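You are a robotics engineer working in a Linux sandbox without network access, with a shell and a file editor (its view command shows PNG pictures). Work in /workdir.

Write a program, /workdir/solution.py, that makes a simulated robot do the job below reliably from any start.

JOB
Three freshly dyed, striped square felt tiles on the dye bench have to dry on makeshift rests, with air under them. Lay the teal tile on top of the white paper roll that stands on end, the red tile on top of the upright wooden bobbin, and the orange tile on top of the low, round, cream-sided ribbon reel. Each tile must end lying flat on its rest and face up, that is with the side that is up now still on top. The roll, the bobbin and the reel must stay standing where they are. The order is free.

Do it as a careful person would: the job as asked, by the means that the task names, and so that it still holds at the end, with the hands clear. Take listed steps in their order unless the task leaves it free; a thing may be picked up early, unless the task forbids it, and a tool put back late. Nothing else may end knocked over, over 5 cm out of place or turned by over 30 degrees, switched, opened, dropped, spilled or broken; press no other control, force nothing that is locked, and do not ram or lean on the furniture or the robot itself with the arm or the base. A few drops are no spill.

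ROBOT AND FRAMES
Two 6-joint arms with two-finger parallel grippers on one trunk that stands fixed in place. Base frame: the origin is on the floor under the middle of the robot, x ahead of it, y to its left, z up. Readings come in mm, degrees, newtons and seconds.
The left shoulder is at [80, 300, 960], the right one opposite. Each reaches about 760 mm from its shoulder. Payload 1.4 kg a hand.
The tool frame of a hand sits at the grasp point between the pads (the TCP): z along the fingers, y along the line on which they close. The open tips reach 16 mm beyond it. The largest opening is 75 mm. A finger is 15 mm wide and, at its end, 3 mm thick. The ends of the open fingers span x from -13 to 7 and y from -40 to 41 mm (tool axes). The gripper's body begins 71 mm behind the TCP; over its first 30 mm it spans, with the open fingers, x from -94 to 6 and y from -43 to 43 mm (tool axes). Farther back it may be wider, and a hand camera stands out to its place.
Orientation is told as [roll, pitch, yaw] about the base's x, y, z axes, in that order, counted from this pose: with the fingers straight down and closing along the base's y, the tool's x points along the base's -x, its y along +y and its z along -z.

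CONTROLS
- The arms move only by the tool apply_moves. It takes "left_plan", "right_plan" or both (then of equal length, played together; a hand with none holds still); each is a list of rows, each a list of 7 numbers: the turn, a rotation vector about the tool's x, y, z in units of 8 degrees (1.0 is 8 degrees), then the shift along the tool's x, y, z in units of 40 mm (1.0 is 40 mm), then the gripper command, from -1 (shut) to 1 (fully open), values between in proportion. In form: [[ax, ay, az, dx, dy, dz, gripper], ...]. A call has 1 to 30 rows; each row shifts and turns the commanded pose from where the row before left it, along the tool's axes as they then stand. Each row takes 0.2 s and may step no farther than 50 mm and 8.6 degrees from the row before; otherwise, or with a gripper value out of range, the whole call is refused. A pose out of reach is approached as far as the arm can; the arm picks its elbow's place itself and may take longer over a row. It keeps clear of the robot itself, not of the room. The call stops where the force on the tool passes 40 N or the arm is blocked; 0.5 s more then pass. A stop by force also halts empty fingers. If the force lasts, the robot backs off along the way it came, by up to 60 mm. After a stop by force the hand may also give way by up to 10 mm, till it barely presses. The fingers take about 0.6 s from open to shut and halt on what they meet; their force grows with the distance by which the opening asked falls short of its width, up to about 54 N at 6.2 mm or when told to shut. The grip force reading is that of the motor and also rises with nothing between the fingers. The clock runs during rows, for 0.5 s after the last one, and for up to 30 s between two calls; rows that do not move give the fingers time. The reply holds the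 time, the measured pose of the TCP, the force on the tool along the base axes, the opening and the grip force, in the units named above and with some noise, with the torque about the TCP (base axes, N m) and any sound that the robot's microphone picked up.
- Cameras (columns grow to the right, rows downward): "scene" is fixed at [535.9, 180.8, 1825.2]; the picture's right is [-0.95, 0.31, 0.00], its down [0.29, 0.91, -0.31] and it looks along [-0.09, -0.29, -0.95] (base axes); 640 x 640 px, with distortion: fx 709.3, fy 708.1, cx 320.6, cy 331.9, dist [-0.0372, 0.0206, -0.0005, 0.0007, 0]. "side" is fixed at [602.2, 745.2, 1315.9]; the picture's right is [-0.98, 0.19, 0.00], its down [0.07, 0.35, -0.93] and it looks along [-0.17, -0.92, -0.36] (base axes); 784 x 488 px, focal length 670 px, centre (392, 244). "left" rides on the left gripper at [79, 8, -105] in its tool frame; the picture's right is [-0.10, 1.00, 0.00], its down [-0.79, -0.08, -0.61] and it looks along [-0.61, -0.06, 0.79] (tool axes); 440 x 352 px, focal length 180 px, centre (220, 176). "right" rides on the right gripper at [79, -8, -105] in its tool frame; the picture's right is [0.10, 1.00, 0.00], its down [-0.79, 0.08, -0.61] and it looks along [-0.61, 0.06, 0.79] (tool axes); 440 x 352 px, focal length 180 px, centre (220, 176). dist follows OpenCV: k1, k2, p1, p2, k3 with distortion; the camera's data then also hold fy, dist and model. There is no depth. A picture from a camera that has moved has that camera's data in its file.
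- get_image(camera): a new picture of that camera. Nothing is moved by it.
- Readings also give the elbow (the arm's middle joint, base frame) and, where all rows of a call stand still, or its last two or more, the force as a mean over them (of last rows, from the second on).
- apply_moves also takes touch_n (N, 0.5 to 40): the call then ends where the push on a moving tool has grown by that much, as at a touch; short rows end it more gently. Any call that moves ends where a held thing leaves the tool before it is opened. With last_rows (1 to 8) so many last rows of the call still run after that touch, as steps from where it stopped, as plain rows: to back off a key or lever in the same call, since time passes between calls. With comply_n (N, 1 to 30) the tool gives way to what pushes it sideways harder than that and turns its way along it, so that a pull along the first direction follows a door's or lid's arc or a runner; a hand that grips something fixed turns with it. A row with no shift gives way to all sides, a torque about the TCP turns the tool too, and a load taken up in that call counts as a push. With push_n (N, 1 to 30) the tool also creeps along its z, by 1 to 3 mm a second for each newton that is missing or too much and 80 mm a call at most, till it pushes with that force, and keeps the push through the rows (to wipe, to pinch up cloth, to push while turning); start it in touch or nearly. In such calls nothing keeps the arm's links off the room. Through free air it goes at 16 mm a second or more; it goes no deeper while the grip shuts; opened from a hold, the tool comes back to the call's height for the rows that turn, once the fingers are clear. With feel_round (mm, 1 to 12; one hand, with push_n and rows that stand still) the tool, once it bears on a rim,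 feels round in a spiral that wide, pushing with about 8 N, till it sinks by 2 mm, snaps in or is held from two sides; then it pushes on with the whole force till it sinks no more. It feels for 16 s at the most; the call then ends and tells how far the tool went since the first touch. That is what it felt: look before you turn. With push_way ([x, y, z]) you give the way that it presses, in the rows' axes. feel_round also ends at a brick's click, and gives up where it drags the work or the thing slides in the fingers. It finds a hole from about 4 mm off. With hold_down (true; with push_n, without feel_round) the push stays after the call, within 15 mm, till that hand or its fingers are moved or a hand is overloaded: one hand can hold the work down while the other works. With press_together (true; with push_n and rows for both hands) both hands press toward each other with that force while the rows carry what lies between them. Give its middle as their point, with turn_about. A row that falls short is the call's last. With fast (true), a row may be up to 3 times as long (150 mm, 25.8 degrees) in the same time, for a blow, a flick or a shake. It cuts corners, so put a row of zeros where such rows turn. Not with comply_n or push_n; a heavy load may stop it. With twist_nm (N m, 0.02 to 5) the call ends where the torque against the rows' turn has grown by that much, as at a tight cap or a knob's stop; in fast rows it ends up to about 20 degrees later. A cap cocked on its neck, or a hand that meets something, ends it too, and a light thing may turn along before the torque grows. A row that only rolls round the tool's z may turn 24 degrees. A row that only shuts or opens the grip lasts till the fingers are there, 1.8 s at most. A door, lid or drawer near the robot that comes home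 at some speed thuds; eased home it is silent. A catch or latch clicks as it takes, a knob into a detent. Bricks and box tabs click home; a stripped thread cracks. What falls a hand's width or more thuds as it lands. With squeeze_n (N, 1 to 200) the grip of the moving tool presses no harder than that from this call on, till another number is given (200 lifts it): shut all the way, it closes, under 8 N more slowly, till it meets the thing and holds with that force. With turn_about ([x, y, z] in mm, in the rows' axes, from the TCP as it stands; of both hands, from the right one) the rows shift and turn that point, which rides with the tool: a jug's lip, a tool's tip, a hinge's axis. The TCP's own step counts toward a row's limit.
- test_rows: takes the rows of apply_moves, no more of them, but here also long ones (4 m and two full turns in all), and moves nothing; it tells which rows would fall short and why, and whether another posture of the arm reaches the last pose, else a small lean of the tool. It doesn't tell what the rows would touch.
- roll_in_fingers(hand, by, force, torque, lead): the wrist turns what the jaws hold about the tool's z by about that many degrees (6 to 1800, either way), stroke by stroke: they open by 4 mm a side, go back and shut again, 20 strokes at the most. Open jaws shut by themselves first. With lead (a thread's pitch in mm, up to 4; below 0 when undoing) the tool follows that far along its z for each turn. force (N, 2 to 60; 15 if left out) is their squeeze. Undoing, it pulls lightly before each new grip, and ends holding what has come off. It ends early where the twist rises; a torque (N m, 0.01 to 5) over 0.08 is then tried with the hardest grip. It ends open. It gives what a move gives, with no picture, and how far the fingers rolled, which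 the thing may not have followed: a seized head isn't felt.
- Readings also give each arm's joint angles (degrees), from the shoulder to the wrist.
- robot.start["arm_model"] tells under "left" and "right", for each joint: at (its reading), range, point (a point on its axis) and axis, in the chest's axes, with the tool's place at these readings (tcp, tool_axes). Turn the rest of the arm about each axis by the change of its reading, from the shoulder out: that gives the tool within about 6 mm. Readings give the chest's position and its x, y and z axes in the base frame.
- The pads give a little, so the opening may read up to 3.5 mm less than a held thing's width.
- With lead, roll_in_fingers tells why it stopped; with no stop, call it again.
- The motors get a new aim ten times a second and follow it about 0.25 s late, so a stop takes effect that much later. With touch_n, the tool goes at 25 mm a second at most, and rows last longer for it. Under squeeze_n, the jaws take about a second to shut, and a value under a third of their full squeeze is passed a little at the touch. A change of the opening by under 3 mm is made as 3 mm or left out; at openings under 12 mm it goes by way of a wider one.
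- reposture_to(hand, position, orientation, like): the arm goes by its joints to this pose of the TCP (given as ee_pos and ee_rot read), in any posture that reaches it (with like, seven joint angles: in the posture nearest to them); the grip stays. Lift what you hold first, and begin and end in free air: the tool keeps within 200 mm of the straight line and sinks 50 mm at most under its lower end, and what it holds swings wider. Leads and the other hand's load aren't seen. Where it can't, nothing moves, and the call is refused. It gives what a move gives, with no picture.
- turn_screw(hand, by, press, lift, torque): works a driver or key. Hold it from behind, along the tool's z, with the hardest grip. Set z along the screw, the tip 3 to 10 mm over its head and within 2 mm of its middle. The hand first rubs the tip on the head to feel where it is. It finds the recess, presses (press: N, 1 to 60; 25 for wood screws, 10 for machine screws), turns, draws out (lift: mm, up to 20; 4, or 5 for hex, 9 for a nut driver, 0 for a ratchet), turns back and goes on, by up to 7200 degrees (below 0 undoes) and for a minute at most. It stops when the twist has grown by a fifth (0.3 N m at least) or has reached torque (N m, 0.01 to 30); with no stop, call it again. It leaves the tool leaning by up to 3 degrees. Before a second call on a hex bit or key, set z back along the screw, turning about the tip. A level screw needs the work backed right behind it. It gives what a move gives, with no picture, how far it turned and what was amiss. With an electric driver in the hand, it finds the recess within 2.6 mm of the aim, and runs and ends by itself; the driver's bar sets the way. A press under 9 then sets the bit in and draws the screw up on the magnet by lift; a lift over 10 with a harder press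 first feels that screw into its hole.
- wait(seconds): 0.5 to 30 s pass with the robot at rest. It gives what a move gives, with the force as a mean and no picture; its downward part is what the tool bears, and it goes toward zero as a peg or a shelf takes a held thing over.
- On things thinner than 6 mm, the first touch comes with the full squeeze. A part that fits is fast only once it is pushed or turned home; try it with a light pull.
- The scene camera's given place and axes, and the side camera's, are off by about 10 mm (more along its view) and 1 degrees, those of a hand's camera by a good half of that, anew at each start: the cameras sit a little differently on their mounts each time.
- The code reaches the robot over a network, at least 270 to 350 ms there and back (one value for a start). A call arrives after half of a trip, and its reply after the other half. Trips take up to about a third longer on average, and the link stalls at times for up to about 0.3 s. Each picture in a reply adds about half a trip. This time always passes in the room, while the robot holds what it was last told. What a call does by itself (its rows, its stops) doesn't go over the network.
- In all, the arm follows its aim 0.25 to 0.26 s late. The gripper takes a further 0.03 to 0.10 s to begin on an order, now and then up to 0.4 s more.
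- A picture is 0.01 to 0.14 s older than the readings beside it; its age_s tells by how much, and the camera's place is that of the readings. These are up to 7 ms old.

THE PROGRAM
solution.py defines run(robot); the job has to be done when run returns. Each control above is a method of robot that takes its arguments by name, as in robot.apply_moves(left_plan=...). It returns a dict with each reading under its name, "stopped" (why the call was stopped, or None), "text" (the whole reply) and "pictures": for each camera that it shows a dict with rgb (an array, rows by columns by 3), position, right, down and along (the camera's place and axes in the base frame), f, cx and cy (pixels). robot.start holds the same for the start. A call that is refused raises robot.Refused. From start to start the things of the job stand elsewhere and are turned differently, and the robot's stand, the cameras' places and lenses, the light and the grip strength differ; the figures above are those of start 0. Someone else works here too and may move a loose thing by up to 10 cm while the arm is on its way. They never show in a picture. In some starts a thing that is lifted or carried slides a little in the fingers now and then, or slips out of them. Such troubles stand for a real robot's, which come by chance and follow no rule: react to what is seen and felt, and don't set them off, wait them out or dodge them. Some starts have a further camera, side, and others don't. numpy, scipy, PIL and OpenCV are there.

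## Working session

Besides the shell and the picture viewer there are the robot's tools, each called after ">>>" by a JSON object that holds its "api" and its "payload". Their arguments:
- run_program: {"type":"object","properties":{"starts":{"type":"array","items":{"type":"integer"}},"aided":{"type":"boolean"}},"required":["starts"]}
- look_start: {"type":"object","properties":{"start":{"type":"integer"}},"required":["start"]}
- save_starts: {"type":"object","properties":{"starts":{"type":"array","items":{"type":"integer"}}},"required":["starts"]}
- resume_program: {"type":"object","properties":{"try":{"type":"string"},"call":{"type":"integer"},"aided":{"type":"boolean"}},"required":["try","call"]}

Start 0 reads:
time_s: 0.0
left_ee_pos: [305.2, 299.7, 884.8]
left_ee_rot: [0.3, -0.1, -0.5]
left_ft_force: [0.0, -1.2, -0.6]
left_torque: [0.01, 0.02, -0.01]
left_grip_width: 74.9
left_grasp_force: 0.0
left_joint angles: [0.3, 7.8, 0.0, 118.4, 53.7, 90.3, -0.2]
left_elbow: [115.9, 300.0, 1221.9]
right_ee_pos: [305.9, -299.4, 884.4]
right_ee_rot: [-0.3, -0.1, 0.5]
right_ft_force: [0.2, 0.6, 0.0]
right_torque: [0.0, -0.03, -0.01]
right_grip_width: 74.9
right_grasp_force: 0.2
right_joint angles: [0.4, 8.0, 0.0, 118.4, 53.6, 90.3, -0.2]
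right_elbow: [116.9, -300.0, 1221.0]
chest position: [-0.1, -0.0, 960.0]
chest axes: [[1.0, 0.0, 0.0], [0.0, 1.0, 0.0], [0.0, 0.0, 1.0]]
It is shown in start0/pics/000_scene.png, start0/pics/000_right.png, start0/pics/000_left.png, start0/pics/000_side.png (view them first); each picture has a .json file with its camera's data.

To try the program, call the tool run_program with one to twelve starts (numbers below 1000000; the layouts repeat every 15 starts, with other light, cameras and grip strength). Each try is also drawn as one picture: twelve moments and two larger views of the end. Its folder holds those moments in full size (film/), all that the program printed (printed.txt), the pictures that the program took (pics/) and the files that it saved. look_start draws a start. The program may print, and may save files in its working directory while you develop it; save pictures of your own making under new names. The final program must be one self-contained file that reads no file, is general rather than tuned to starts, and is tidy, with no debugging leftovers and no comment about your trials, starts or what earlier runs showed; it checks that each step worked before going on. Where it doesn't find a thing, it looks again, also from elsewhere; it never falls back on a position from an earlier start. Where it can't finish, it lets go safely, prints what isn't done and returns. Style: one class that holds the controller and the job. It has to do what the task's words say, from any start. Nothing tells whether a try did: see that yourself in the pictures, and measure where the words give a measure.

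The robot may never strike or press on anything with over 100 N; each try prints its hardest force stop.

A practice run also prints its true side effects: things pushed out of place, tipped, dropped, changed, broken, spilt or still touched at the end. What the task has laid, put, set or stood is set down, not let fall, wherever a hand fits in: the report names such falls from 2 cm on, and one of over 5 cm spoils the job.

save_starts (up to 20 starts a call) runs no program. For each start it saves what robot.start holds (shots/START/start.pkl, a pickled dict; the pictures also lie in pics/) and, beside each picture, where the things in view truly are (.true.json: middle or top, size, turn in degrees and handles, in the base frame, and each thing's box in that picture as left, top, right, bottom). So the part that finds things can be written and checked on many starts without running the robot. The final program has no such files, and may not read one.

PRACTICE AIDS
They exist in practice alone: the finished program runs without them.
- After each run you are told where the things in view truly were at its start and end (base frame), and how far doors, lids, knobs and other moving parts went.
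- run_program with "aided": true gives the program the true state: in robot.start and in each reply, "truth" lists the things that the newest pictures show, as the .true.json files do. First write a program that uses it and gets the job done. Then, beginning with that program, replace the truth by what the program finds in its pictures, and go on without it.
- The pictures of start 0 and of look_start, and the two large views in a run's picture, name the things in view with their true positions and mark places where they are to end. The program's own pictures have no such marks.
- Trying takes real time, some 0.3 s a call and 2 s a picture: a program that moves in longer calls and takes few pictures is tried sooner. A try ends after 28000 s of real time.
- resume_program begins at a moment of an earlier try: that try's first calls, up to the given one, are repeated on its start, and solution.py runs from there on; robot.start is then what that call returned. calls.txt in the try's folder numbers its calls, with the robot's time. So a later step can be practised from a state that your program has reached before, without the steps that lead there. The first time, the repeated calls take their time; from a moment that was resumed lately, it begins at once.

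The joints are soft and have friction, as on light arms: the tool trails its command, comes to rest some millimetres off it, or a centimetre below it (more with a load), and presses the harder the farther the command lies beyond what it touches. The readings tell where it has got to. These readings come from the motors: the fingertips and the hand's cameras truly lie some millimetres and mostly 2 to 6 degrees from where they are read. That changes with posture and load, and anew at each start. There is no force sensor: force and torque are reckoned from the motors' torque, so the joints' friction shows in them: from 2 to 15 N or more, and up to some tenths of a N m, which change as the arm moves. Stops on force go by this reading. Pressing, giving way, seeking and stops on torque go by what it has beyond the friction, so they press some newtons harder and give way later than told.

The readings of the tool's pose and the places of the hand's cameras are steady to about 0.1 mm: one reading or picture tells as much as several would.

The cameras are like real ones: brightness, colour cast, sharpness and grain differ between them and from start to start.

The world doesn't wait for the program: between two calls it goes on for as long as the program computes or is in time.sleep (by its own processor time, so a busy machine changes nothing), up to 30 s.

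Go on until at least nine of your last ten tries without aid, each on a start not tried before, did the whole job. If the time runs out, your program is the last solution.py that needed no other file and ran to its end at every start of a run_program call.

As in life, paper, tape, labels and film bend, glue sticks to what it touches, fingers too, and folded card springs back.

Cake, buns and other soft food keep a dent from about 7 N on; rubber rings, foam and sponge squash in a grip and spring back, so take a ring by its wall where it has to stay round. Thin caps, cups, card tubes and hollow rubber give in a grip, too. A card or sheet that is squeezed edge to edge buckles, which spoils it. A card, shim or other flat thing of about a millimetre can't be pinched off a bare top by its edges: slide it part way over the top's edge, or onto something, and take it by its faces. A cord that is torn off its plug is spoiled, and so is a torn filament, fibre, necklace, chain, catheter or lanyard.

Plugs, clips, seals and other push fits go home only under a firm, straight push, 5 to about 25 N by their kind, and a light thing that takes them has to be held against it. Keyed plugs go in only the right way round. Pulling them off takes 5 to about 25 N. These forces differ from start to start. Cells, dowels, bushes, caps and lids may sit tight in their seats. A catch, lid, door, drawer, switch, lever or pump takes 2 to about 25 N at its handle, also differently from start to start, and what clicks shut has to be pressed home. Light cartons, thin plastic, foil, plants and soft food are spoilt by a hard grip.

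```bash
cd /workdir; ls -laR . | head -50; for f in start0/pics/*.json; do echo $f; cat $f; echo; done; nproc; free -g; python3 -c "import cv2, scipy, numpy; print(cv2.__version__, scipy.__version__, numpy.__version__)"
```

```text
.:
total 16
drwxr-xr-x  4 agent agent 4096 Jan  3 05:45 .
drwxr-xr-x 22 root  root  4096 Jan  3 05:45 ..
drwxr-xr-x  2 agent agent 4096 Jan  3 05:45 pics
drwxr-xr-x  3 agent agent 4096 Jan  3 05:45 start0

./pics:
total 8
drwxr-xr-x 2 agent agent 4096 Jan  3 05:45 .
drwxr-xr-x 4 agent agent 4096 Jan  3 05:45 ..

./start0:
total 12
drwxr-xr-x 3 agent agent 4096 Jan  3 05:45 .
drwxr-xr-x 4 agent agent 4096 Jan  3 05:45 ..
drwxr-xr-x 2 agent agent 4096 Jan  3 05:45 pics

./start0/pics:
total 1464
drwxr-xr-x 2 agent agent   4096 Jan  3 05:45 .
drwxr-xr-x 3 agent agent   4096 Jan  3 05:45 ..
-rw-r--r-- 1 agent agent    195 Jan  1  1970 000_left.json
-rw-r--r-- 1 agent agent 254689 Jan  1  1970 000_left.png
-rw-r--r-- 1 agent agent    197 Jan  1  1970 000_right.json
-rw-r--r-- 1 agent agent 243149 Jan  1  1970 000_right.png
-rw-r--r-- 1 agent agent    274 Jan  1  1970 000_scene.json
-rw-r--r-- 1 agent agent 483969 Jan  1  1970 000_scene.png
-rw-r--r-- 1 agent agent    193 Jan  1  1970 000_side.json
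-rw-r--r-- 1 agent agent 482091 Jan  1  1970 000_side.png
start0/pics/000_left.json
{"position": [227.2, 308.6, 989.7], "right": [0.1065, 0.9944, 0.0032], "down": [0.7862, -0.0861, 0.612], "along": [0.6088, -0.0626, -0.7909], "f": 180.3, "cx": 220.0, "cy": 176.0, "age_s": 0.019}
start0/pics/000_right.json
{"position": [227.4, -307.6, 990.2], "right": [-0.1062, 0.9943, -0.0069], "down": [0.7861, 0.0882, 0.6119], "along": [0.6091, 0.0595, -0.7909], "f": 180.3, "cx": 220.0, "cy": 176.0, "age_s": 0.025}
start0/pics/000_scene.json
{"position": [535.9, 180.8, 1825.2], "right": [-0.9511, 0.3088, 0.0], "down": [0.294, 0.9056, -0.3058], "along": [-0.0944, -0.2908, -0.9521], "f": 709.3, "cx": 320.6, "cy": 331.9, "fy": 708.1, "dist": [-0.0372, 0.0206, -0.0005, 0.0007, 0], "model": "radial", "age_s": 0.101}
start0/pics/000_side.json
{"position": [602.2, 745.2, 1315.9], "right": [-0.9824, 0.1869, 0.0], "down": [0.0668, 0.351, -0.934], "along": [-0.1746, -0.9175, -0.3573], "f": 670.4, "cx": 392.0, "cy": 244.0, "age_s": 0.07}
2
               total        used        free      shared  buff/cache   available
Mem:               3           0           3           0           0           3
Swap:              0           0           0
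4.12.0 1.16.1 2.3.5
```

View /workdir/start0/pics/000_scene.png

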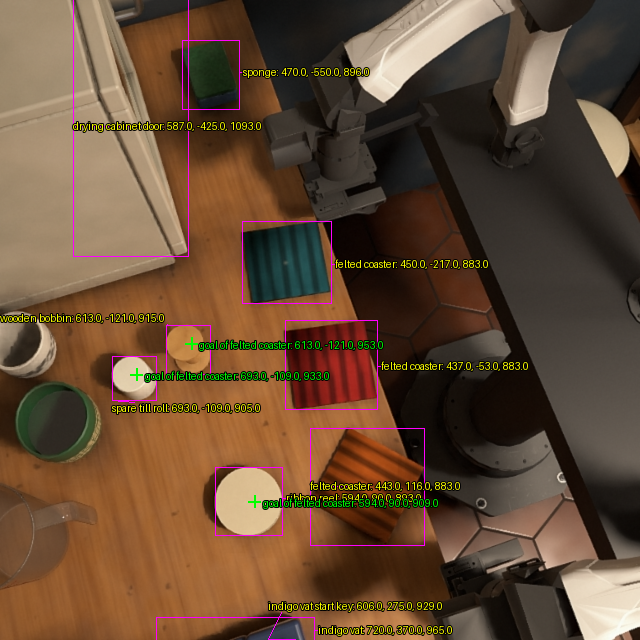

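View /workdir/start0/pics/000_side.png

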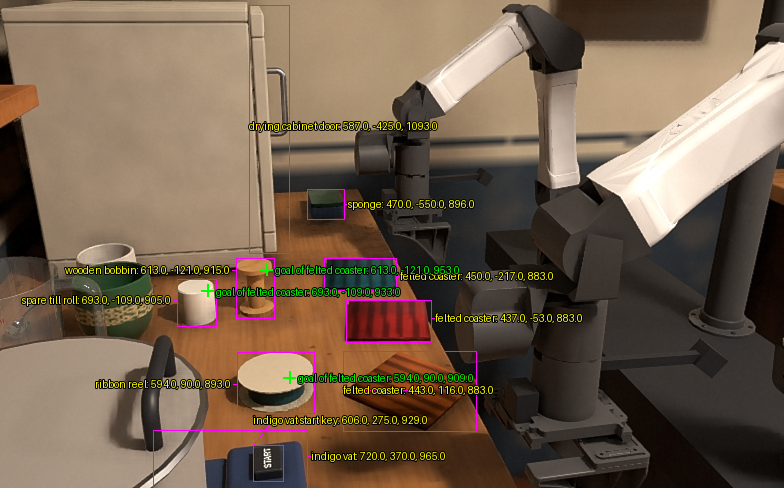

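View /workdir/start0/pics/000_left.png

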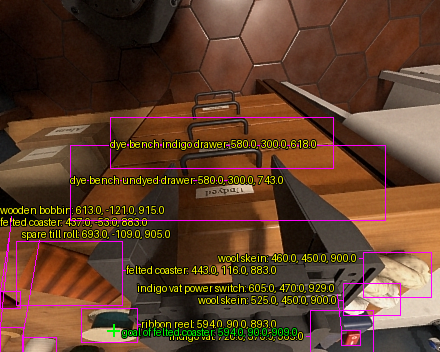

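View /workdir/start0/pics/000_right.png

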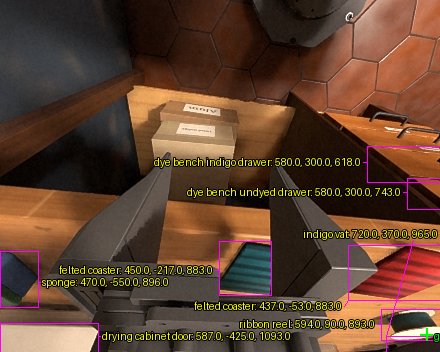

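>>> {"api": "save_starts", "payload": {"starts": [0,1,2,3,4,5,6,7,8,9,10,11,12,13,14]}}

```text
shots/0: start.pkl, pics/000_scene.true.json, pics/000_right.true.json, pics/000_left.true.json, pics/000_side.true.json
shots/1: start.pkl, pics/000_scene.true.json, pics/000_right.true.json, pics/000_left.true.json, pics/000_side.true.json
shots/2: start.pkl, pics/000_scene.true.json, pics/000_right.true.json, pics/000_left.true.json, pics/000_side.true.json
shots/3: start.pkl, pics/000_scene.true.json, pics/000_right.true.json, pics/000_left.true.json, pics/000_side.true.json
shots/4: start.pkl, pics/000_scene.true.json, pics/000_right.true.json, pics/000_left.true.json, pics/000_side.true.json
shots/5: start.pkl, pics/000_scene.true.json, pics/000_right.true.json, pics/000_left.true.json, pics/000_side.true.json
shots/6: start.pkl, pics/000_scene.true.json, pics/000_right.true.json, pics/000_left.true.json, pics/000_side.true.json
shots/7: start.pkl, pics/000_scene.true.json, pics/000_right.true.json, pics/000_left.true.json, pics/000_side.true.json
shots/8: start.pkl, pics/000_scene.true.json, pics/000_right.true.json, pics/000_left.true.json, pics/000_side.true.json
shots/9: start.pkl, pics/000_scene.true.json, pics/000_right.true.json, pics/000_left.true.json, pics/000_side.true.json
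shots/10: start.pkl, pics/000_scene.true.json, pics/000_right.true.json, pics/000_left.true.json, pics/000_side.true.json
shots/11: start.pkl, pics/000_scene.true.json, pics/000_right.true.json, pics/000_left.true.json, pics/000_side.true.json
shots/12: start.pkl, pics/000_scene.true.json, pics/000_right.true.json, pics/000_left.true.json, pics/000_side.true.json
shots/13: start.pkl, pics/000_scene.true.json, pics/000_right.true.json, pics/000_left.true.json, pics/000_side.true.json
shots/14: start.pkl, pics/000_scene.true.json, pics/000_right.true.json, pics/000_left.true.json, pics/000_side.true.json
```

```bash
cd /workdir; ls -R shots/0 shots/1; cat shots/0/pics/000_scene.true.json; python3 -c "
import pickle,numpy as np
d=pickle.load(open('shots/0/start.pkl','rb'))
for k,v in d.items():
    if k=='pictures':
        for c,p in v.items():
            print(c,{a:(b if a!='rgb' else b.shape) for a,b in p.items()})
    else: print(k,repr(v))
"
```

```text
shots/0:
pics
start.pkl

shots/0/pics:
000_left.json
000_left.png
000_left.true.json
000_right.json
000_right.png
000_right.true.json
000_scene.json
000_scene.png
000_scene.true.json
000_side.json
000_side.png
000_side.true.json

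shots/1:
pics
start.pkl

shots/1/pics:
000_left.json
000_left.png
000_left.true.json
000_right.json
000_right.png
000_right.true.json
000_scene.json
000_scene.png
000_scene.true.json
000_side.json
000_side.png
000_side.true.json
{"time_s": 0.0, "things": [{"name": "felted coaster", "centre": [450.0, -217.0, 883.0], "size": [110.0, 110.0, 6.0], "yaw": -99.0, "tilt": 0, "foot_top_z": [880.0, 886.0], "box": [242, 221, 331, 303]}, {"name": "spare till roll", "centre": [693.0, -109.0, 905.0], "size": [48.0, 48.0, 50.0], "yaw": 25.0, "tilt": 0, "foot_top_z": [880.0, 930.0], "box": [112, 356, 156, 400]}, {"name": "felted coaster", "centre": [437.0, -53.0, 883.0], "size": [110.0, 110.0, 6.0], "yaw": -100.0, "tilt": 0, "foot_top_z": [880.0, 886.0], "box": [285, 320, 377, 409]}, {"name": "wooden bobbin", "centre": [613.0, -121.0, 915.0], "size": [48.0, 46.0, 70.0], "yaw": -160.0, "tilt": 0, "foot_top_z": [880.0, 950.0], "box": [166, 325, 210, 374]}, {"name": "felted coaster", "centre": [443.0, 116.0, 883.0], "size": [110.0, 110.0, 6.0], "yaw": 133.0, "tilt": 0, "foot_top_z": [880.0, 886.0], "box": [310, 428, 424, 545]}, {"name": "ribbon reel", "centre": [594.0, 90.0, 893.0], "size": [84.0, 84.0, 26.0], "yaw": -145.0, "tilt": 0, "foot_top_z": [880.0, 906.0], "box": [215, 467, 282, 535]}, {"name": "wool skein", "centre": [460.0, 450.0, 900.0], "size": [124.0, 44.0, 40.0], "yaw": 90.0, "tilt": 0, "foot_top_z": [880.0, 920.0]}, {"name": "wool skein", "centre": [525.0, 450.0, 900.0], "size": [124.0, 44.0, 40.0], "yaw": 90.0, "tilt": 0, "foot_top_z": [880.0, 920.0]}, {"name": "sponge", "centre": [470.0, -550.0, 896.0], "corners": [[440.0, -505.0, 883.0], [440.0, -595.0, 883.0], [500.0, -595.0, 883.0], [500.0, -505.0, 909.0]], "top_z": 912.0, "box": [182, 40, 239, 109]}, {"name": "indigo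 vat start key", "centre": [606.0, 275.0, 929.0], "handles": [[606.0, 275.0, 935.0]], "moves": "slides", "axis": [0.0, 0.0, -1.0], "now": -0.0, "shut_open": [0.0, 6.0], "box": [268, 639, 295, 665]}, {"name": "dye bench undyed drawer", "centre": [580.0, 300.0, 743.0], "handles": [[366.0, 300.0, 750.0]], "moves": "slides", "axis": [-1.0, 0.0, 0.0], "now": 0.0, "shut_open": [0.0, 328.0]}, {"name": "indigo vat power switch", "centre": [605.0, 470.0, 929.0], "handles": [[604.0, 470.0, 935.0]], "moves": "turns", "axis": [0.0, 1.0, 0.0], "pivot": [606.0, 470.0, 926.0], "now": -12.0, "shut_open": [-12.0, 12.0]}, {"name": "drying cabinet door", "centre": [587.0, -425.0, 1093.0], "handles": [[542.0, -566.0, 1100.0]], "moves": "turns", "axis": [0.0, 0.0, -1.0], "pivot": [588.0, -260.0, 880.0], "now": 0.0, "shut_open": [0.0, 105.0], "box": [73, -2, 188, 256]}, {"name": "dye bench indigo drawer", "centre": [580.0, 300.0, 618.0], "handles": [[366.0, 300.0, 625.0]], "moves": "slides", "axis": [-1.0, 0.0, 0.0], "now": 0.0, "shut_open": [0.0, 328.0]}, {"name": "indigo vat", "centre": [720.0, 370.0, 965.0], "size": [273.0, 290.0, 170.0], "yaw": -90.0, "tilt": 0, "foot_top_z": [880.0, 1050.0], "box": [156, 617, 314, 665]}]}stopped None
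text 'time_s: 0.0\nleft_ee_pos: [305.2, 299.7, 884.8]\nleft_ee_rot: [0.3, -0.1, -0.5]\nleft_ft_force: [0.0, -1.2, -0.6]\nleft_torque: [0.01, 0.02, -0.01]\nleft_grip_width: 74.9\nleft_grasp_force: 0.0\nleft_joint angles: [0.3, 7.8, 0.0, 118.4, 53.7, 90.3, -0.2]\nleft_elbow: [115.9, 300.0, 1221.9]\nright_ee_pos: [305.9, -299.4, 884.4]\nright_ee_rot: [-0.3, -0.1, 0.5]\nright_ft_force: [0.2, 0.6, 0.0]\nright_torque: [0.0, -0.03, -0.01]\nright_grip_width: 74.9\nright_grasp_force: 0.2\nright_joint angles: [0.4, 8.0, 0.0, 118.4, 53.6, 90.3, -0.2]\nright_elbow: [116.9, -300.0, 1221.0]\nchest position: [-0.1, -0.0, 960.0]\nchest axes: [[1.0, 0.0, 0.0], [0.0, 1.0, 0.0], [0.0, 0.0, 1.0]]'
time_s 0.0
left_ee_pos [305.2, 299.7, 884.8]
left_ee_rot [0.3, -0.1, -0.5]
left_ft_force [0.0, -1.2, -0.6]
left_torque [0.01, 0.02, -0.01]
left_grip_width 74.9
left_grasp_force 0.0
left_joint angles [0.3, 7.8, 0.0, 118.4, 53.7, 90.3, -0.2]
left_elbow [115.9, 300.0, 1221.9]
right_ee_pos [305.9, -299.4, 884.4]
right_ee_rot [-0.3, -0.1, 0.5]
right_ft_force [0.2, 0.6, 0.0]
right_torque [0.0, -0.03, -0.01]
right_grip_width 74.9
right_grasp_force 0.2
right_joint angles [0.4, 8.0, 0.0, 118.4, 53.6, 90.3, -0.2]
right_elbow [116.9, -300.0, 1221.0]
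chest position [-0.1, -0.0, 960.0]
chest axes [[1.0, 0.0, 0.0], [0.0, 1.0, 0.0], [0.0, 0.0, 1.0]]
scene {'position': array([ 535.9,  180.8, 1825.2]), 'right': array([-0.9511,  0.3088,  0.    ]), 'down': array([ 0.294 ,  0.9056, -0.3058]), 'along': array([-0.0944, -0.2908, -0.9521]), 'f': 709.3, 'cx': 320.6, 'cy': 331.9, 'fy': 708.1, 'dist': array([-0.0372,  0.0206, -0.0005,  0.0007,  0.    ]), 'model': 'radial', 'age_s': 0.101, 'rgb': (640, 640, 3)}
right {'position': array([ 227.4, -307.6,  990.2]), 'right': array([-0.1062,  0.9943, -0.0069]), 'down': array([0.7861, 0.0882, 0.6119]), 'along': array([ 0.6091,  0.0595, -0.7909]), 'f': 180.3, 'cx': 220.0, 'cy': 176.0, 'age_s': 0.025, 'rgb': (352, 440, 3)}
left {'position': array([227.2, 308.6, 989.7]), 'right': array([0.1065, 0.9944, 0.0032]), 'down': array([ 0.7862, -0.0861,  0.612 ]), 'along': array([ 0.6088, -0.0626, -0.7909]), 'f': 180.3, 'cx': 220.0, 'cy': 176.0, 'age_s': 0.019, 'rgb': (352, 440, 3)}
side {'position': array([ 602.2,  745.2, 1315.9]), 'right': array([-0.9824,  0.1869,  0.    ]), 'down': array([ 0.0668,  0.351 , -0.934 ]), 'along': array([-0.1746, -0.9175, -0.3573]), 'f': 670.4, 'cx': 392.0, 'cy': 244.0, 'age_s': 0.07, 'rgb': (488, 784, 3)}
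arm_model {'left': {'at': [0.32, 7.83, 0.0, 118.38, 53.73, 90.3, -0.16], 'range': [[-148.0, 173.0], [-88.0, 118.0], [0.0, 0.0], [2.0, 175.0], [-88.0, 88.0], [2.0, 178.0], [-118.0, 118.0]], 'point': [[60.0, 300.0, -40.9], [80.0, 299.9, 0.0], [80.0, 299.9, 0.0], [116.0, 299.7, 261.5], [349.1, 298.3, 165.2], [388.7, 298.1, 91.3], [349.2, 298.5, 55.9]], 'axis': [[0.0, 0.0, -1.0], [0.0057, 1.0, 0.0], [0.0, 0.0, 0.0], [0.0057, 1.0, 0.0], [0.0057, 1.0, 0.0], [1.0, -0.0057, 0.001], [-0.001, -0.0052, 1.0]], 'slides': [False, False, False, False, False, False, False], 'tcp': [305.3, 299.6, -75.1], 'tool_axes': [[-1.0, 0.0085, -0.001], [0.0085, 1.0, 0.0052], [0.001, 0.0052, -1.0]]}, 'right': {'at': [0.36, 7.95, 0.0, 118.39, 53.57, 90.27, -0.17], 'range': [[-148.0, 173.0], [-88.0, 118.0], [0.0, 0.0], [2.0, 175.0], [-88.0, 88.0], [2.0, 178.0], [-118.0, 118.0]], 'point': [[60.0, -300.0, -40.9], [80.0, -299.8, 0.0], [80.0, -299.8, 0.0], [116.5, -299.6, 261.5], [349.4, -298.2, 164.6], [389.0, -297.9, 90.6], [349.6, -298.4, 55.3]], 'axis': [[0.0, 0.0, 1.0], [-0.0063, 1.0, 0.0], [0.0, 0.0, 0.0], [-0.0063, 1.0, 0.0], [-0.0063, 1.0, 0.0], [-1.0, -0.0063, -0.0015], [0.0015, -0.0048, -1.0]], 'slides': [False, False, False, False, False, False, False], 'tcp': [305.8, -299.4, -75.8], 'tool_axes': [[-1.0, -0.0092, -0.0014], [-0.0092, 0.9999, -0.0048], [0.0015, -0.0048, -1.0]]}}
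```

```bash
cd /workdir; python3 -c "
import pickle,json,numpy as np,cv2
ims=[]
for s in range(15):
    d=pickle.load(open(f'shots/{s}/start.pkl','rb'))
    t=json.load(open(f'shots/{s}/pics/000_scene.true.json'))
    print(s,d['left_ee_pos'],d['right_ee_pos'],d['chest position'],list(d['pictures']),d['pictures']['scene']['position'],d['pictures']['scene']['f'],d['pictures']['scene']['rgb'].shape)
    for th in t['things']:
        if 'drawer' in th['name'] or 'switch' in th['name']: continue
        print('    ',th['name'],th['centre'],th.get('size'),th.get('yaw'))
    ims.append(d['pictures']['scene']['rgb'][:,:,::-1])
ims.append(ims[0]*0)
import os; os.makedirs('v',exist_ok=True)
for k in range(4):
    cv2.imwrite(f'v/sc{k}.png',np.vstack([np.hstack(ims[4*k:4*k+2]),np.hstack(ims[4*k+2:4*k+4])]))
"
```

```text
0 [305.2, 299.7, 884.8] [305.9, -299.4, 884.4] [-0.1, -0.0, 960.0] ['scene', 'right', 'left', 'side'] [ 535.9  180.8 1825.2] 709.3 (640, 640, 3)
     felted coaster [450.0, -217.0, 883.0] [110.0, 110.0, 6.0] -99.0
     spare till roll [693.0, -109.0, 905.0] [48.0, 48.0, 50.0] 25.0
     felted coaster [437.0, -53.0, 883.0] [110.0, 110.0, 6.0] -100.0
     wooden bobbin [613.0, -121.0, 915.0] [48.0, 46.0, 70.0] -160.0
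     felted coaster [443.0, 116.0, 883.0] [110.0, 110.0, 6.0] 133.0
     ribbon reel [594.0, 90.0, 893.0] [84.0, 84.0, 26.0] -145.0
     wool skein [460.0, 450.0, 900.0] [124.0, 44.0, 40.0] 90.0
     wool skein [525.0, 450.0, 900.0] [124.0, 44.0, 40.0] 90.0
     sponge [470.0, -550.0, 896.0] None None
     indigo vat start key [606.0, 275.0, 929.0] None None
     drying cabinet door [587.0, -425.0, 1093.0] None None
     indigo vat [720.0, 370.0, 965.0] [273.0, 290.0, 170.0] -90.0
1 [305.9, 299.9, 884.5] [323.1, -540.0, 886.4] [0.2, -0.0, 959.9] ['scene', 'right', 'left', 'side'] [ 337.7 -332.6 1914.3] 673.4 (640, 640, 3)
     felted coaster [506.0, -342.0, 883.0] [110.0, 110.0, 6.0] -35.0
     spare till roll [678.0, -84.0, 905.0] [48.0, 48.0, 50.0] 15.0
     felted coaster [442.0, -34.0, 883.0] [110.0, 110.0, 6.0] -140.0
     wooden bobbin [615.0, 50.0, 915.0] [48.0, 46.0, 70.0] 131.0
     felted coaster [465.0, 167.0, 883.0] [110.0, 110.0, 6.0] 57.0
     ribbon reel [640.0, 159.0, 893.0] [84.0, 84.0, 26.0] -59.0
     sponge [470.0, -550.0, 896.0] None None
     wool skein [460.0, 450.0, 900.0] [124.0, 44.0, 40.0] 90.0
     wool skein [525.0, 450.0, 900.0] [124.0, 44.0, 40.0] 90.0
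     indigo vat start key [606.0, 275.0, 929.0] None None
     drying cabinet door [587.0, -425.0, 1093.0] None None
     indigo vat [720.0, 370.0, 965.0] [273.0, 290.0, 170.0] -90.0
2 [305.7, 300.4, 883.8] [309.0, -297.8, 885.0] [0.1, 0.0, 959.9] ['scene', 'right', 'left', 'side'] [ 467.6 -162.8 1835.5] 595.5 (640, 640, 3)
     felted coaster [496.0, -209.0, 883.0] [110.0, 110.0, 6.0] 106.0
     spare till roll [645.0, -142.0, 905.0] [48.0, 48.0, 50.0] 133.0
     felted coaster [431.0, 13.0, 883.0] [110.0, 110.0, 6.0] 172.0
     wooden bobbin [596.0, -43.0, 915.0] [48.0, 46.0, 70.0] 99.0
     felted coaster [439.0, 196.0, 883.0] [110.0, 110.0, 6.0] -51.0
     ribbon reel [689.0, 180.0, 893.0] [84.0, 84.0, 26.0] 130.0
     wool skein [460.0, 500.0, 900.0] [124.0, 44.0, 40.0] 90.0
     sponge [470.0, -500.0, 896.0] None None
     wool skein [525.0, 500.0, 900.0] [124.0, 44.0, 40.0] 90.0
     indigo vat start key [606.0, 325.0, 929.0] None None
     drying cabinet door [587.0, -375.0, 1093.0] None None
     indigo vat [720.0, 420.0, 965.0] [273.0, 290.0, 170.0] -90.0
3 [306.2, 302.4, 884.9] [308.3, -300.0, 884.6] [0.1, -0.2, 960.0] ['scene', 'right', 'left', 'side'] [ 273.9   84.8 1848.2] 661.1 (640, 640, 3)
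     felted coaster [472.0, -304.0, 883.0] [110.0, 110.0, 6.0] 57.0
     spare till roll [685.0, -118.0, 905.0] [48.0, 48.0, 50.0] -164.0
     felted coaster [476.0, -36.0, 883.0] [110.0, 110.0, 6.0] -145.0
     wooden bobbin [589.0, -162.0, 915.0] [48.0, 46.0, 70.0] -22.0
     felted coaster [460.0, 248.0, 883.0] [110.0, 110.0, 6.0] -131.0
     ribbon reel [635.0, 76.0, 893.0] [84.0, 84.0, 26.0] 12.0
     wool skein [460.0, 450.0, 900.0] [124.0, 44.0, 40.0] 90.0
     wool skein [525.0, 450.0, 900.0] [124.0, 44.0, 40.0] 90.0
     sponge [470.0, -550.0, 896.0] None None
     indigo vat start key [606.0, 275.0, 929.0] None None
     drying cabinet door [587.0, -425.0, 1093.0] None None
     indigo vat [720.0, 370.0, 965.0] [273.0, 290.0, 170.0] -90.0
4 [305.6, 300.1, 884.4] [304.8, -299.8, 883.9] [-0.1, -0.2, 960.1] ['scene', 'right', 'left', 'side'] [ 539.5  -43.1 1842.9] 711.3 (640, 640, 3)
     felted coaster [458.0, -266.0, 883.0] [110.0, 110.0, 6.0] 169.0
     spare till roll [591.0, -154.0, 905.0] [48.0, 48.0, 50.0] 36.0
     felted coaster [436.0, -100.0, 883.0] [110.0, 110.0, 6.0] 160.0
     wooden bobbin [640.0, -5.0, 915.0] [48.0, 46.0, 70.0] -138.0
     felted coaster [481.0, 254.0, 883.0] [110.0, 110.0, 6.0] -102.0
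     ribbon reel [622.0, 89.0, 893.0] [84.0, 84.0, 26.0] -179.0
     wool skein [460.0, 500.0, 900.0] [124.0, 44.0, 40.0] 90.0
     sponge [470.0, -500.0, 896.0] None None
     wool skein [525.0, 500.0, 900.0] [124.0, 44.0, 40.0] 90.0
     indigo vat start key [606.0, 325.0, 929.0] None None
     drying cabinet door [587.0, -375.0, 1093.0] None None
     indigo vat [720.0, 420.0, 965.0] [273.0, 290.0, 170.0] -90.0
5 [305.1, 298.2, 884.8] [306.0, -302.4, 884.4] [-0.1, -0.1, 960.0] ['scene', 'right', 'left', 'side'] [ 574.1   97.  1848.5] 618.7 (640, 640, 3)
     felted coaster [490.0, -202.0, 883.0] [110.0, 110.0, 6.0] -72.0
     spare till roll [606.0, -45.0, 905.0] [48.0, 48.0, 50.0] 19.0
     felted coaster [475.0, 42.0, 883.0] [110.0, 110.0, 6.0] 95.0
     wooden bobbin [660.0, 45.0, 915.0] [48.0, 46.0, 70.0] 15.0
     felted coaster [483.0, 197.0, 883.0] [110.0, 110.0, 6.0] 69.0
     ribbon reel [679.0, 183.0, 893.0] [84.0, 84.0, 26.0] 24.0
     sponge [470.0, -450.0, 896.0] None None
     wool skein [460.0, 550.0, 900.0] [124.0, 44.0, 40.0] 90.0
     indigo vat start key [606.0, 375.0, 929.0] None None
     wool skein [525.0, 550.0, 900.0] [124.0, 44.0, 40.0] 90.0
     drying cabinet door [587.0, -325.0, 1093.0] None None
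6 [307.9, 299.8, 884.4] [269.6, -583.8, 885.3] [0.1, 0.0, 960.1] ['scene', 'right', 'left', 'side'] [ 662.7 -369.7 1950.5] 781.3 (640, 640, 3)
     felted coaster [450.0, -312.0, 883.0] [110.0, 110.0, 6.0] -104.0
     spare till roll [674.0, -224.0, 905.0] [48.0, 48.0, 50.0] -80.0
     felted coaster [534.0, -137.0, 883.0] [110.0, 110.0, 6.0] 115.0
     wooden bobbin [592.0, -260.0, 915.0] [48.0, 46.0, 70.0] 178.0
     felted coaster [473.0, 157.0, 883.0] [110.0, 110.0, 6.0] -173.0
     ribbon reel [706.0, -20.0, 893.0] [84.0, 84.0, 26.0] -15.0
     wool skein [460.0, 350.0, 900.0] [124.0, 44.0, 40.0] 90.0
     sponge [470.0, -650.0, 896.0] None None
     wool skein [525.0, 350.0, 900.0] [124.0, 44.0, 40.0] 90.0
     indigo vat start key [606.0, 175.0, 929.0] None None
     drying cabinet door [587.0, -525.0, 1093.0] None None
     indigo vat [720.0, 270.0, 965.0] [273.0, 290.0, 170.0] -90.0
7 [307.6, 300.8, 884.9] [303.4, -300.2, 884.7] [0.0, -0.2, 960.1] ['scene', 'right', 'left', 'side'] [ 160.9  -14.4 1795.3] 699.6 (640, 640, 3)
     felted coaster [447.0, -214.0, 883.0] [110.0, 110.0, 6.0] -176.0
     spare till roll [570.0, -100.0, 905.0] [48.0, 48.0, 50.0] -78.0
     felted coaster [434.0, -26.0, 883.0] [110.0, 110.0, 6.0] 27.0
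     wooden bobbin [613.0, -15.0, 915.0] [48.0, 46.0, 70.0] 171.0
     felted coaster [499.0, 150.0, 883.0] [110.0, 110.0, 6.0] 144.0
     ribbon reel [666.0, 188.0, 893.0] [84.0, 84.0, 26.0] -169.0
     sponge [470.0, -450.0, 896.0] None None
     wool skein [460.0, 550.0, 900.0] [124.0, 44.0, 40.0] 90.0
     indigo vat start key [606.0, 375.0, 929.0] None None
     wool skein [525.0, 550.0, 900.0] [124.0, 44.0, 40.0] 90.0
     drying cabinet door [587.0, -325.0, 1093.0] None None
8 [303.8, 299.6, 884.1] [251.6, -483.4, 885.5] [0.2, -0.0, 959.9] ['scene', 'right', 'left', 'side'] [ 619.  -338.  1886.2] 666.4 (640, 640, 3)
     felted coaster [439.0, -290.0, 883.0] [110.0, 110.0, 6.0] -71.0
     spare till roll [633.0, -178.0, 905.0] [48.0, 48.0, 50.0] -108.0
     felted coaster [479.0, -73.0, 883.0] [110.0, 110.0, 6.0] 51.0
     wooden bobbin [596.0, -25.0, 915.0] [48.0, 46.0, 70.0] 178.0
     felted coaster [392.0, 259.0, 883.0] [110.0, 110.0, 6.0] -179.0
     ribbon reel [641.0, 102.0, 893.0] [84.0, 84.0, 26.0] 45.0
     sponge [420.0, -550.0, 896.0] None None
     wool skein [410.0, 450.0, 900.0] [124.0, 44.0, 40.0] 90.0
     wool skein [475.0, 450.0, 900.0] [124.0, 44.0, 40.0] 90.0
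     indigo vat start key [556.0, 275.0, 929.0] None None
     drying cabinet door [537.0, -425.0, 1093.0] None None
     indigo vat [670.0, 370.0, 965.0] [273.0, 290.0, 170.0] -90.0
     indigo vat lid [699.0, 370.0, 1057.0] None None
9 [302.4, 298.1, 887.3] [305.1, -299.4, 883.9] [-0.0, 0.0, 960.0] ['scene', 'right', 'left', 'side'] [ 284.3  -30.  1857.2] 742.0 (640, 640, 3)
     felted coaster [509.0, -292.0, 883.0] [110.0, 110.0, 6.0] 4.0
     spare till roll [690.0, -191.0, 905.0] [48.0, 48.0, 50.0] -19.0
     felted coaster [497.0, -45.0, 883.0] [110.0, 110.0, 6.0] -58.0
     wooden bobbin [671.0, -36.0, 915.0] [48.0, 46.0, 70.0] -126.0
     felted coaster [439.0, 170.0, 883.0] [110.0, 110.0, 6.0] -135.0
     ribbon reel [629.0, 121.0, 893.0] [84.0, 84.0, 26.0] -31.0
     wool skein [460.0, 450.0, 900.0] [124.0, 44.0, 40.0] 90.0
     wool skein [525.0, 450.0, 900.0] [124.0, 44.0, 40.0] 90.0
     sponge [470.0, -550.0, 896.0] None None
     indigo vat start key [606.0, 275.0, 929.0] None None
     drying cabinet door [587.0, -425.0, 1093.0] None None
     indigo vat [720.0, 370.0, 965.0] [273.0, 290.0, 170.0] -90.0
10 [307.0, 299.9, 884.6] [305.2, -302.8, 883.9] [0.1, -0.1, 960.0] ['scene', 'right', 'left', 'side'] [ 356.9 -147.  1826.4] 713.9 (640, 640, 3)
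     felted coaster [434.0, -134.0, 883.0] [110.0, 110.0, 6.0] -22.0
     spare till roll [575.0, -120.0, 905.0] [48.0, 48.0, 50.0] 90.0
     felted coaster [450.0, 9.0, 883.0] [110.0, 110.0, 6.0] 2.0
     wooden bobbin [590.0, -5.0, 915.0] [48.0, 46.0, 70.0] 44.0
     felted coaster [393.0, 241.0, 883.0] [110.0, 110.0, 6.0] 52.0
     ribbon reel [599.0, 187.0, 893.0] [84.0, 84.0, 26.0] -176.0
     wool skein [410.0, 500.0, 900.0] [124.0, 44.0, 40.0] 90.0
     sponge [420.0, -500.0, 896.0] None None
     indigo vat start key [556.0, 325.0, 929.0] None None
     wool skein [475.0, 500.0, 900.0] [124.0, 44.0, 40.0] 90.0
     drying cabinet door [537.0, -375.0, 1093.0] None None
     indigo vat [670.0, 420.0, 965.0] [273.0, 290.0, 170.0] -90.0
     indigo vat lid [699.0, 420.0, 1057.0] None None
11 [302.8, 300.4, 886.6] [308.7, -551.8, 886.5] [0.0, 0.1, 960.0] ['scene', 'right', 'left', 'side'] [ 528.9 -137.8 1934.3] 670.1 (640, 640, 3)
     felted coaster [416.0, -280.0, 883.0] [110.0, 110.0, 6.0] 15.0
     spare till roll [569.0, -176.0, 905.0] [48.0, 48.0, 50.0] -145.0
     felted coaster [389.0, -30.0, 883.0] [110.0, 110.0, 6.0] 100.0
     wooden bobbin [588.0, -57.0, 915.0] [48.0, 46.0, 70.0] 179.0
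     felted coaster [373.0, 160.0, 883.0] [110.0, 110.0, 6.0] 91.0
     ribbon reel [629.0, 127.0, 893.0] [84.0, 84.0, 26.0] 149.0
     sponge [420.0, -550.0, 896.0] None None
     wool skein [410.0, 450.0, 900.0] [124.0, 44.0, 40.0] 90.0
     wool skein [475.0, 450.0, 900.0] [124.0, 44.0, 40.0] 90.0
     indigo vat start key [556.0, 275.0, 929.0] None None
     drying cabinet door [537.0, -425.0, 1093.0] None None
     indigo vat [670.0, 370.0, 965.0] [273.0, 290.0, 170.0] -90.0
     indigo vat lid [699.0, 370.0, 1057.0] None None
12 [308.2, 302.8, 885.5] [306.2, -302.8, 884.4] [0.1, 0.1, 959.9] ['scene', 'right', 'left', 'side'] [ 586.4 -148.7 1824. ] 546.2 (640, 640, 3)
     felted coaster [468.0, -229.0, 883.0] [110.0, 110.0, 6.0] 54.0
     spare till roll [626.0, -122.0, 905.0] [48.0, 48.0, 50.0] -160.0
     felted coaster [446.0, -35.0, 883.0] [110.0, 110.0, 6.0] 178.0
     wooden bobbin [640.0, 23.0, 915.0] [48.0, 46.0, 70.0] 137.0
     felted coaster [460.0, 248.0, 883.0] [110.0, 110.0, 6.0] -93.0
     ribbon reel [657.0, 220.0, 893.0] [84.0, 84.0, 26.0] 101.0
     wool skein [460.0, 500.0, 900.0] [124.0, 44.0, 40.0] 90.0
     sponge [470.0, -500.0, 896.0] None None
     wool skein [525.0, 500.0, 900.0] [124.0, 44.0, 40.0] 90.0
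     indigo vat start key [606.0, 325.0, 929.0] None None
     drying cabinet door [587.0, -375.0, 1093.0] None None
     indigo vat [720.0, 420.0, 965.0] [273.0, 290.0, 170.0] -90.0
13 [305.6, 297.9, 884.0] [305.7, -299.6, 883.9] [0.1, -0.0, 960.0] ['scene', 'right', 'left', 'side'] [ 580.1  -24.  1841.7] 682.9 (640, 640, 3)
     felted coaster [427.0, -244.0, 883.0] [110.0, 110.0, 6.0] -92.0
     spare till roll [617.0, -147.0, 905.0] [48.0, 48.0, 50.0] -39.0
     felted coaster [493.0, -56.0, 883.0] [110.0, 110.0, 6.0] -130.0
     wooden bobbin [690.0, -155.0, 915.0] [48.0, 46.0, 70.0] -96.0
     felted coaster [471.0, 224.0, 883.0] [110.0, 110.0, 6.0] -6.0
     ribbon reel [686.0, 67.0, 893.0] [84.0, 84.0, 26.0] 146.0
     wool skein [460.0, 450.0, 900.0] [124.0, 44.0, 40.0] 90.0
     wool skein [525.0, 450.0, 900.0] [124.0, 44.0, 40.0] 90.0
     sponge [470.0, -550.0, 896.0] None None
     indigo vat start key [606.0, 275.0, 929.0] None None
     drying cabinet door [587.0, -425.0, 1093.0] None None
     indigo vat [720.0, 370.0, 965.0] [273.0, 290.0, 170.0] -90.0
14 [307.4, 297.8, 884.9] [305.4, -297.5, 884.4] [-0.1, -0.0, 960.1] ['scene', 'right', 'left', 'side'] [ 202.4   49.9 1843.2] 692.0 (640, 640, 3)
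     felted coaster [483.0, -322.0, 883.0] [110.0, 110.0, 6.0] -34.0
     spare till roll [667.0, -83.0, 905.0] [48.0, 48.0, 50.0] 117.0
     felted coaster [442.0, 39.0, 883.0] [110.0, 110.0, 6.0] -170.0
     wooden bobbin [591.0, 37.0, 915.0] [48.0, 46.0, 70.0] -56.0
     felted coaster [455.0, 254.0, 883.0] [110.0, 110.0, 6.0] 62.0
     ribbon reel [675.0, 175.0, 893.0] [84.0, 84.0, 26.0] 80.0
     wool skein [460.0, 500.0, 900.0] [124.0, 44.0, 40.0] 90.0
     sponge [470.0, -500.0, 896.0] None None
     wool skein [525.0, 500.0, 900.0] [124.0, 44.0, 40.0] 90.0
     indigo vat start key [606.0, 325.0, 929.0] None None
     drying cabinet door [587.0, -375.0, 1093.0] None None
     indigo vat [720.0, 420.0, 965.0] [273.0, 290.0, 170.0] -90.0
```

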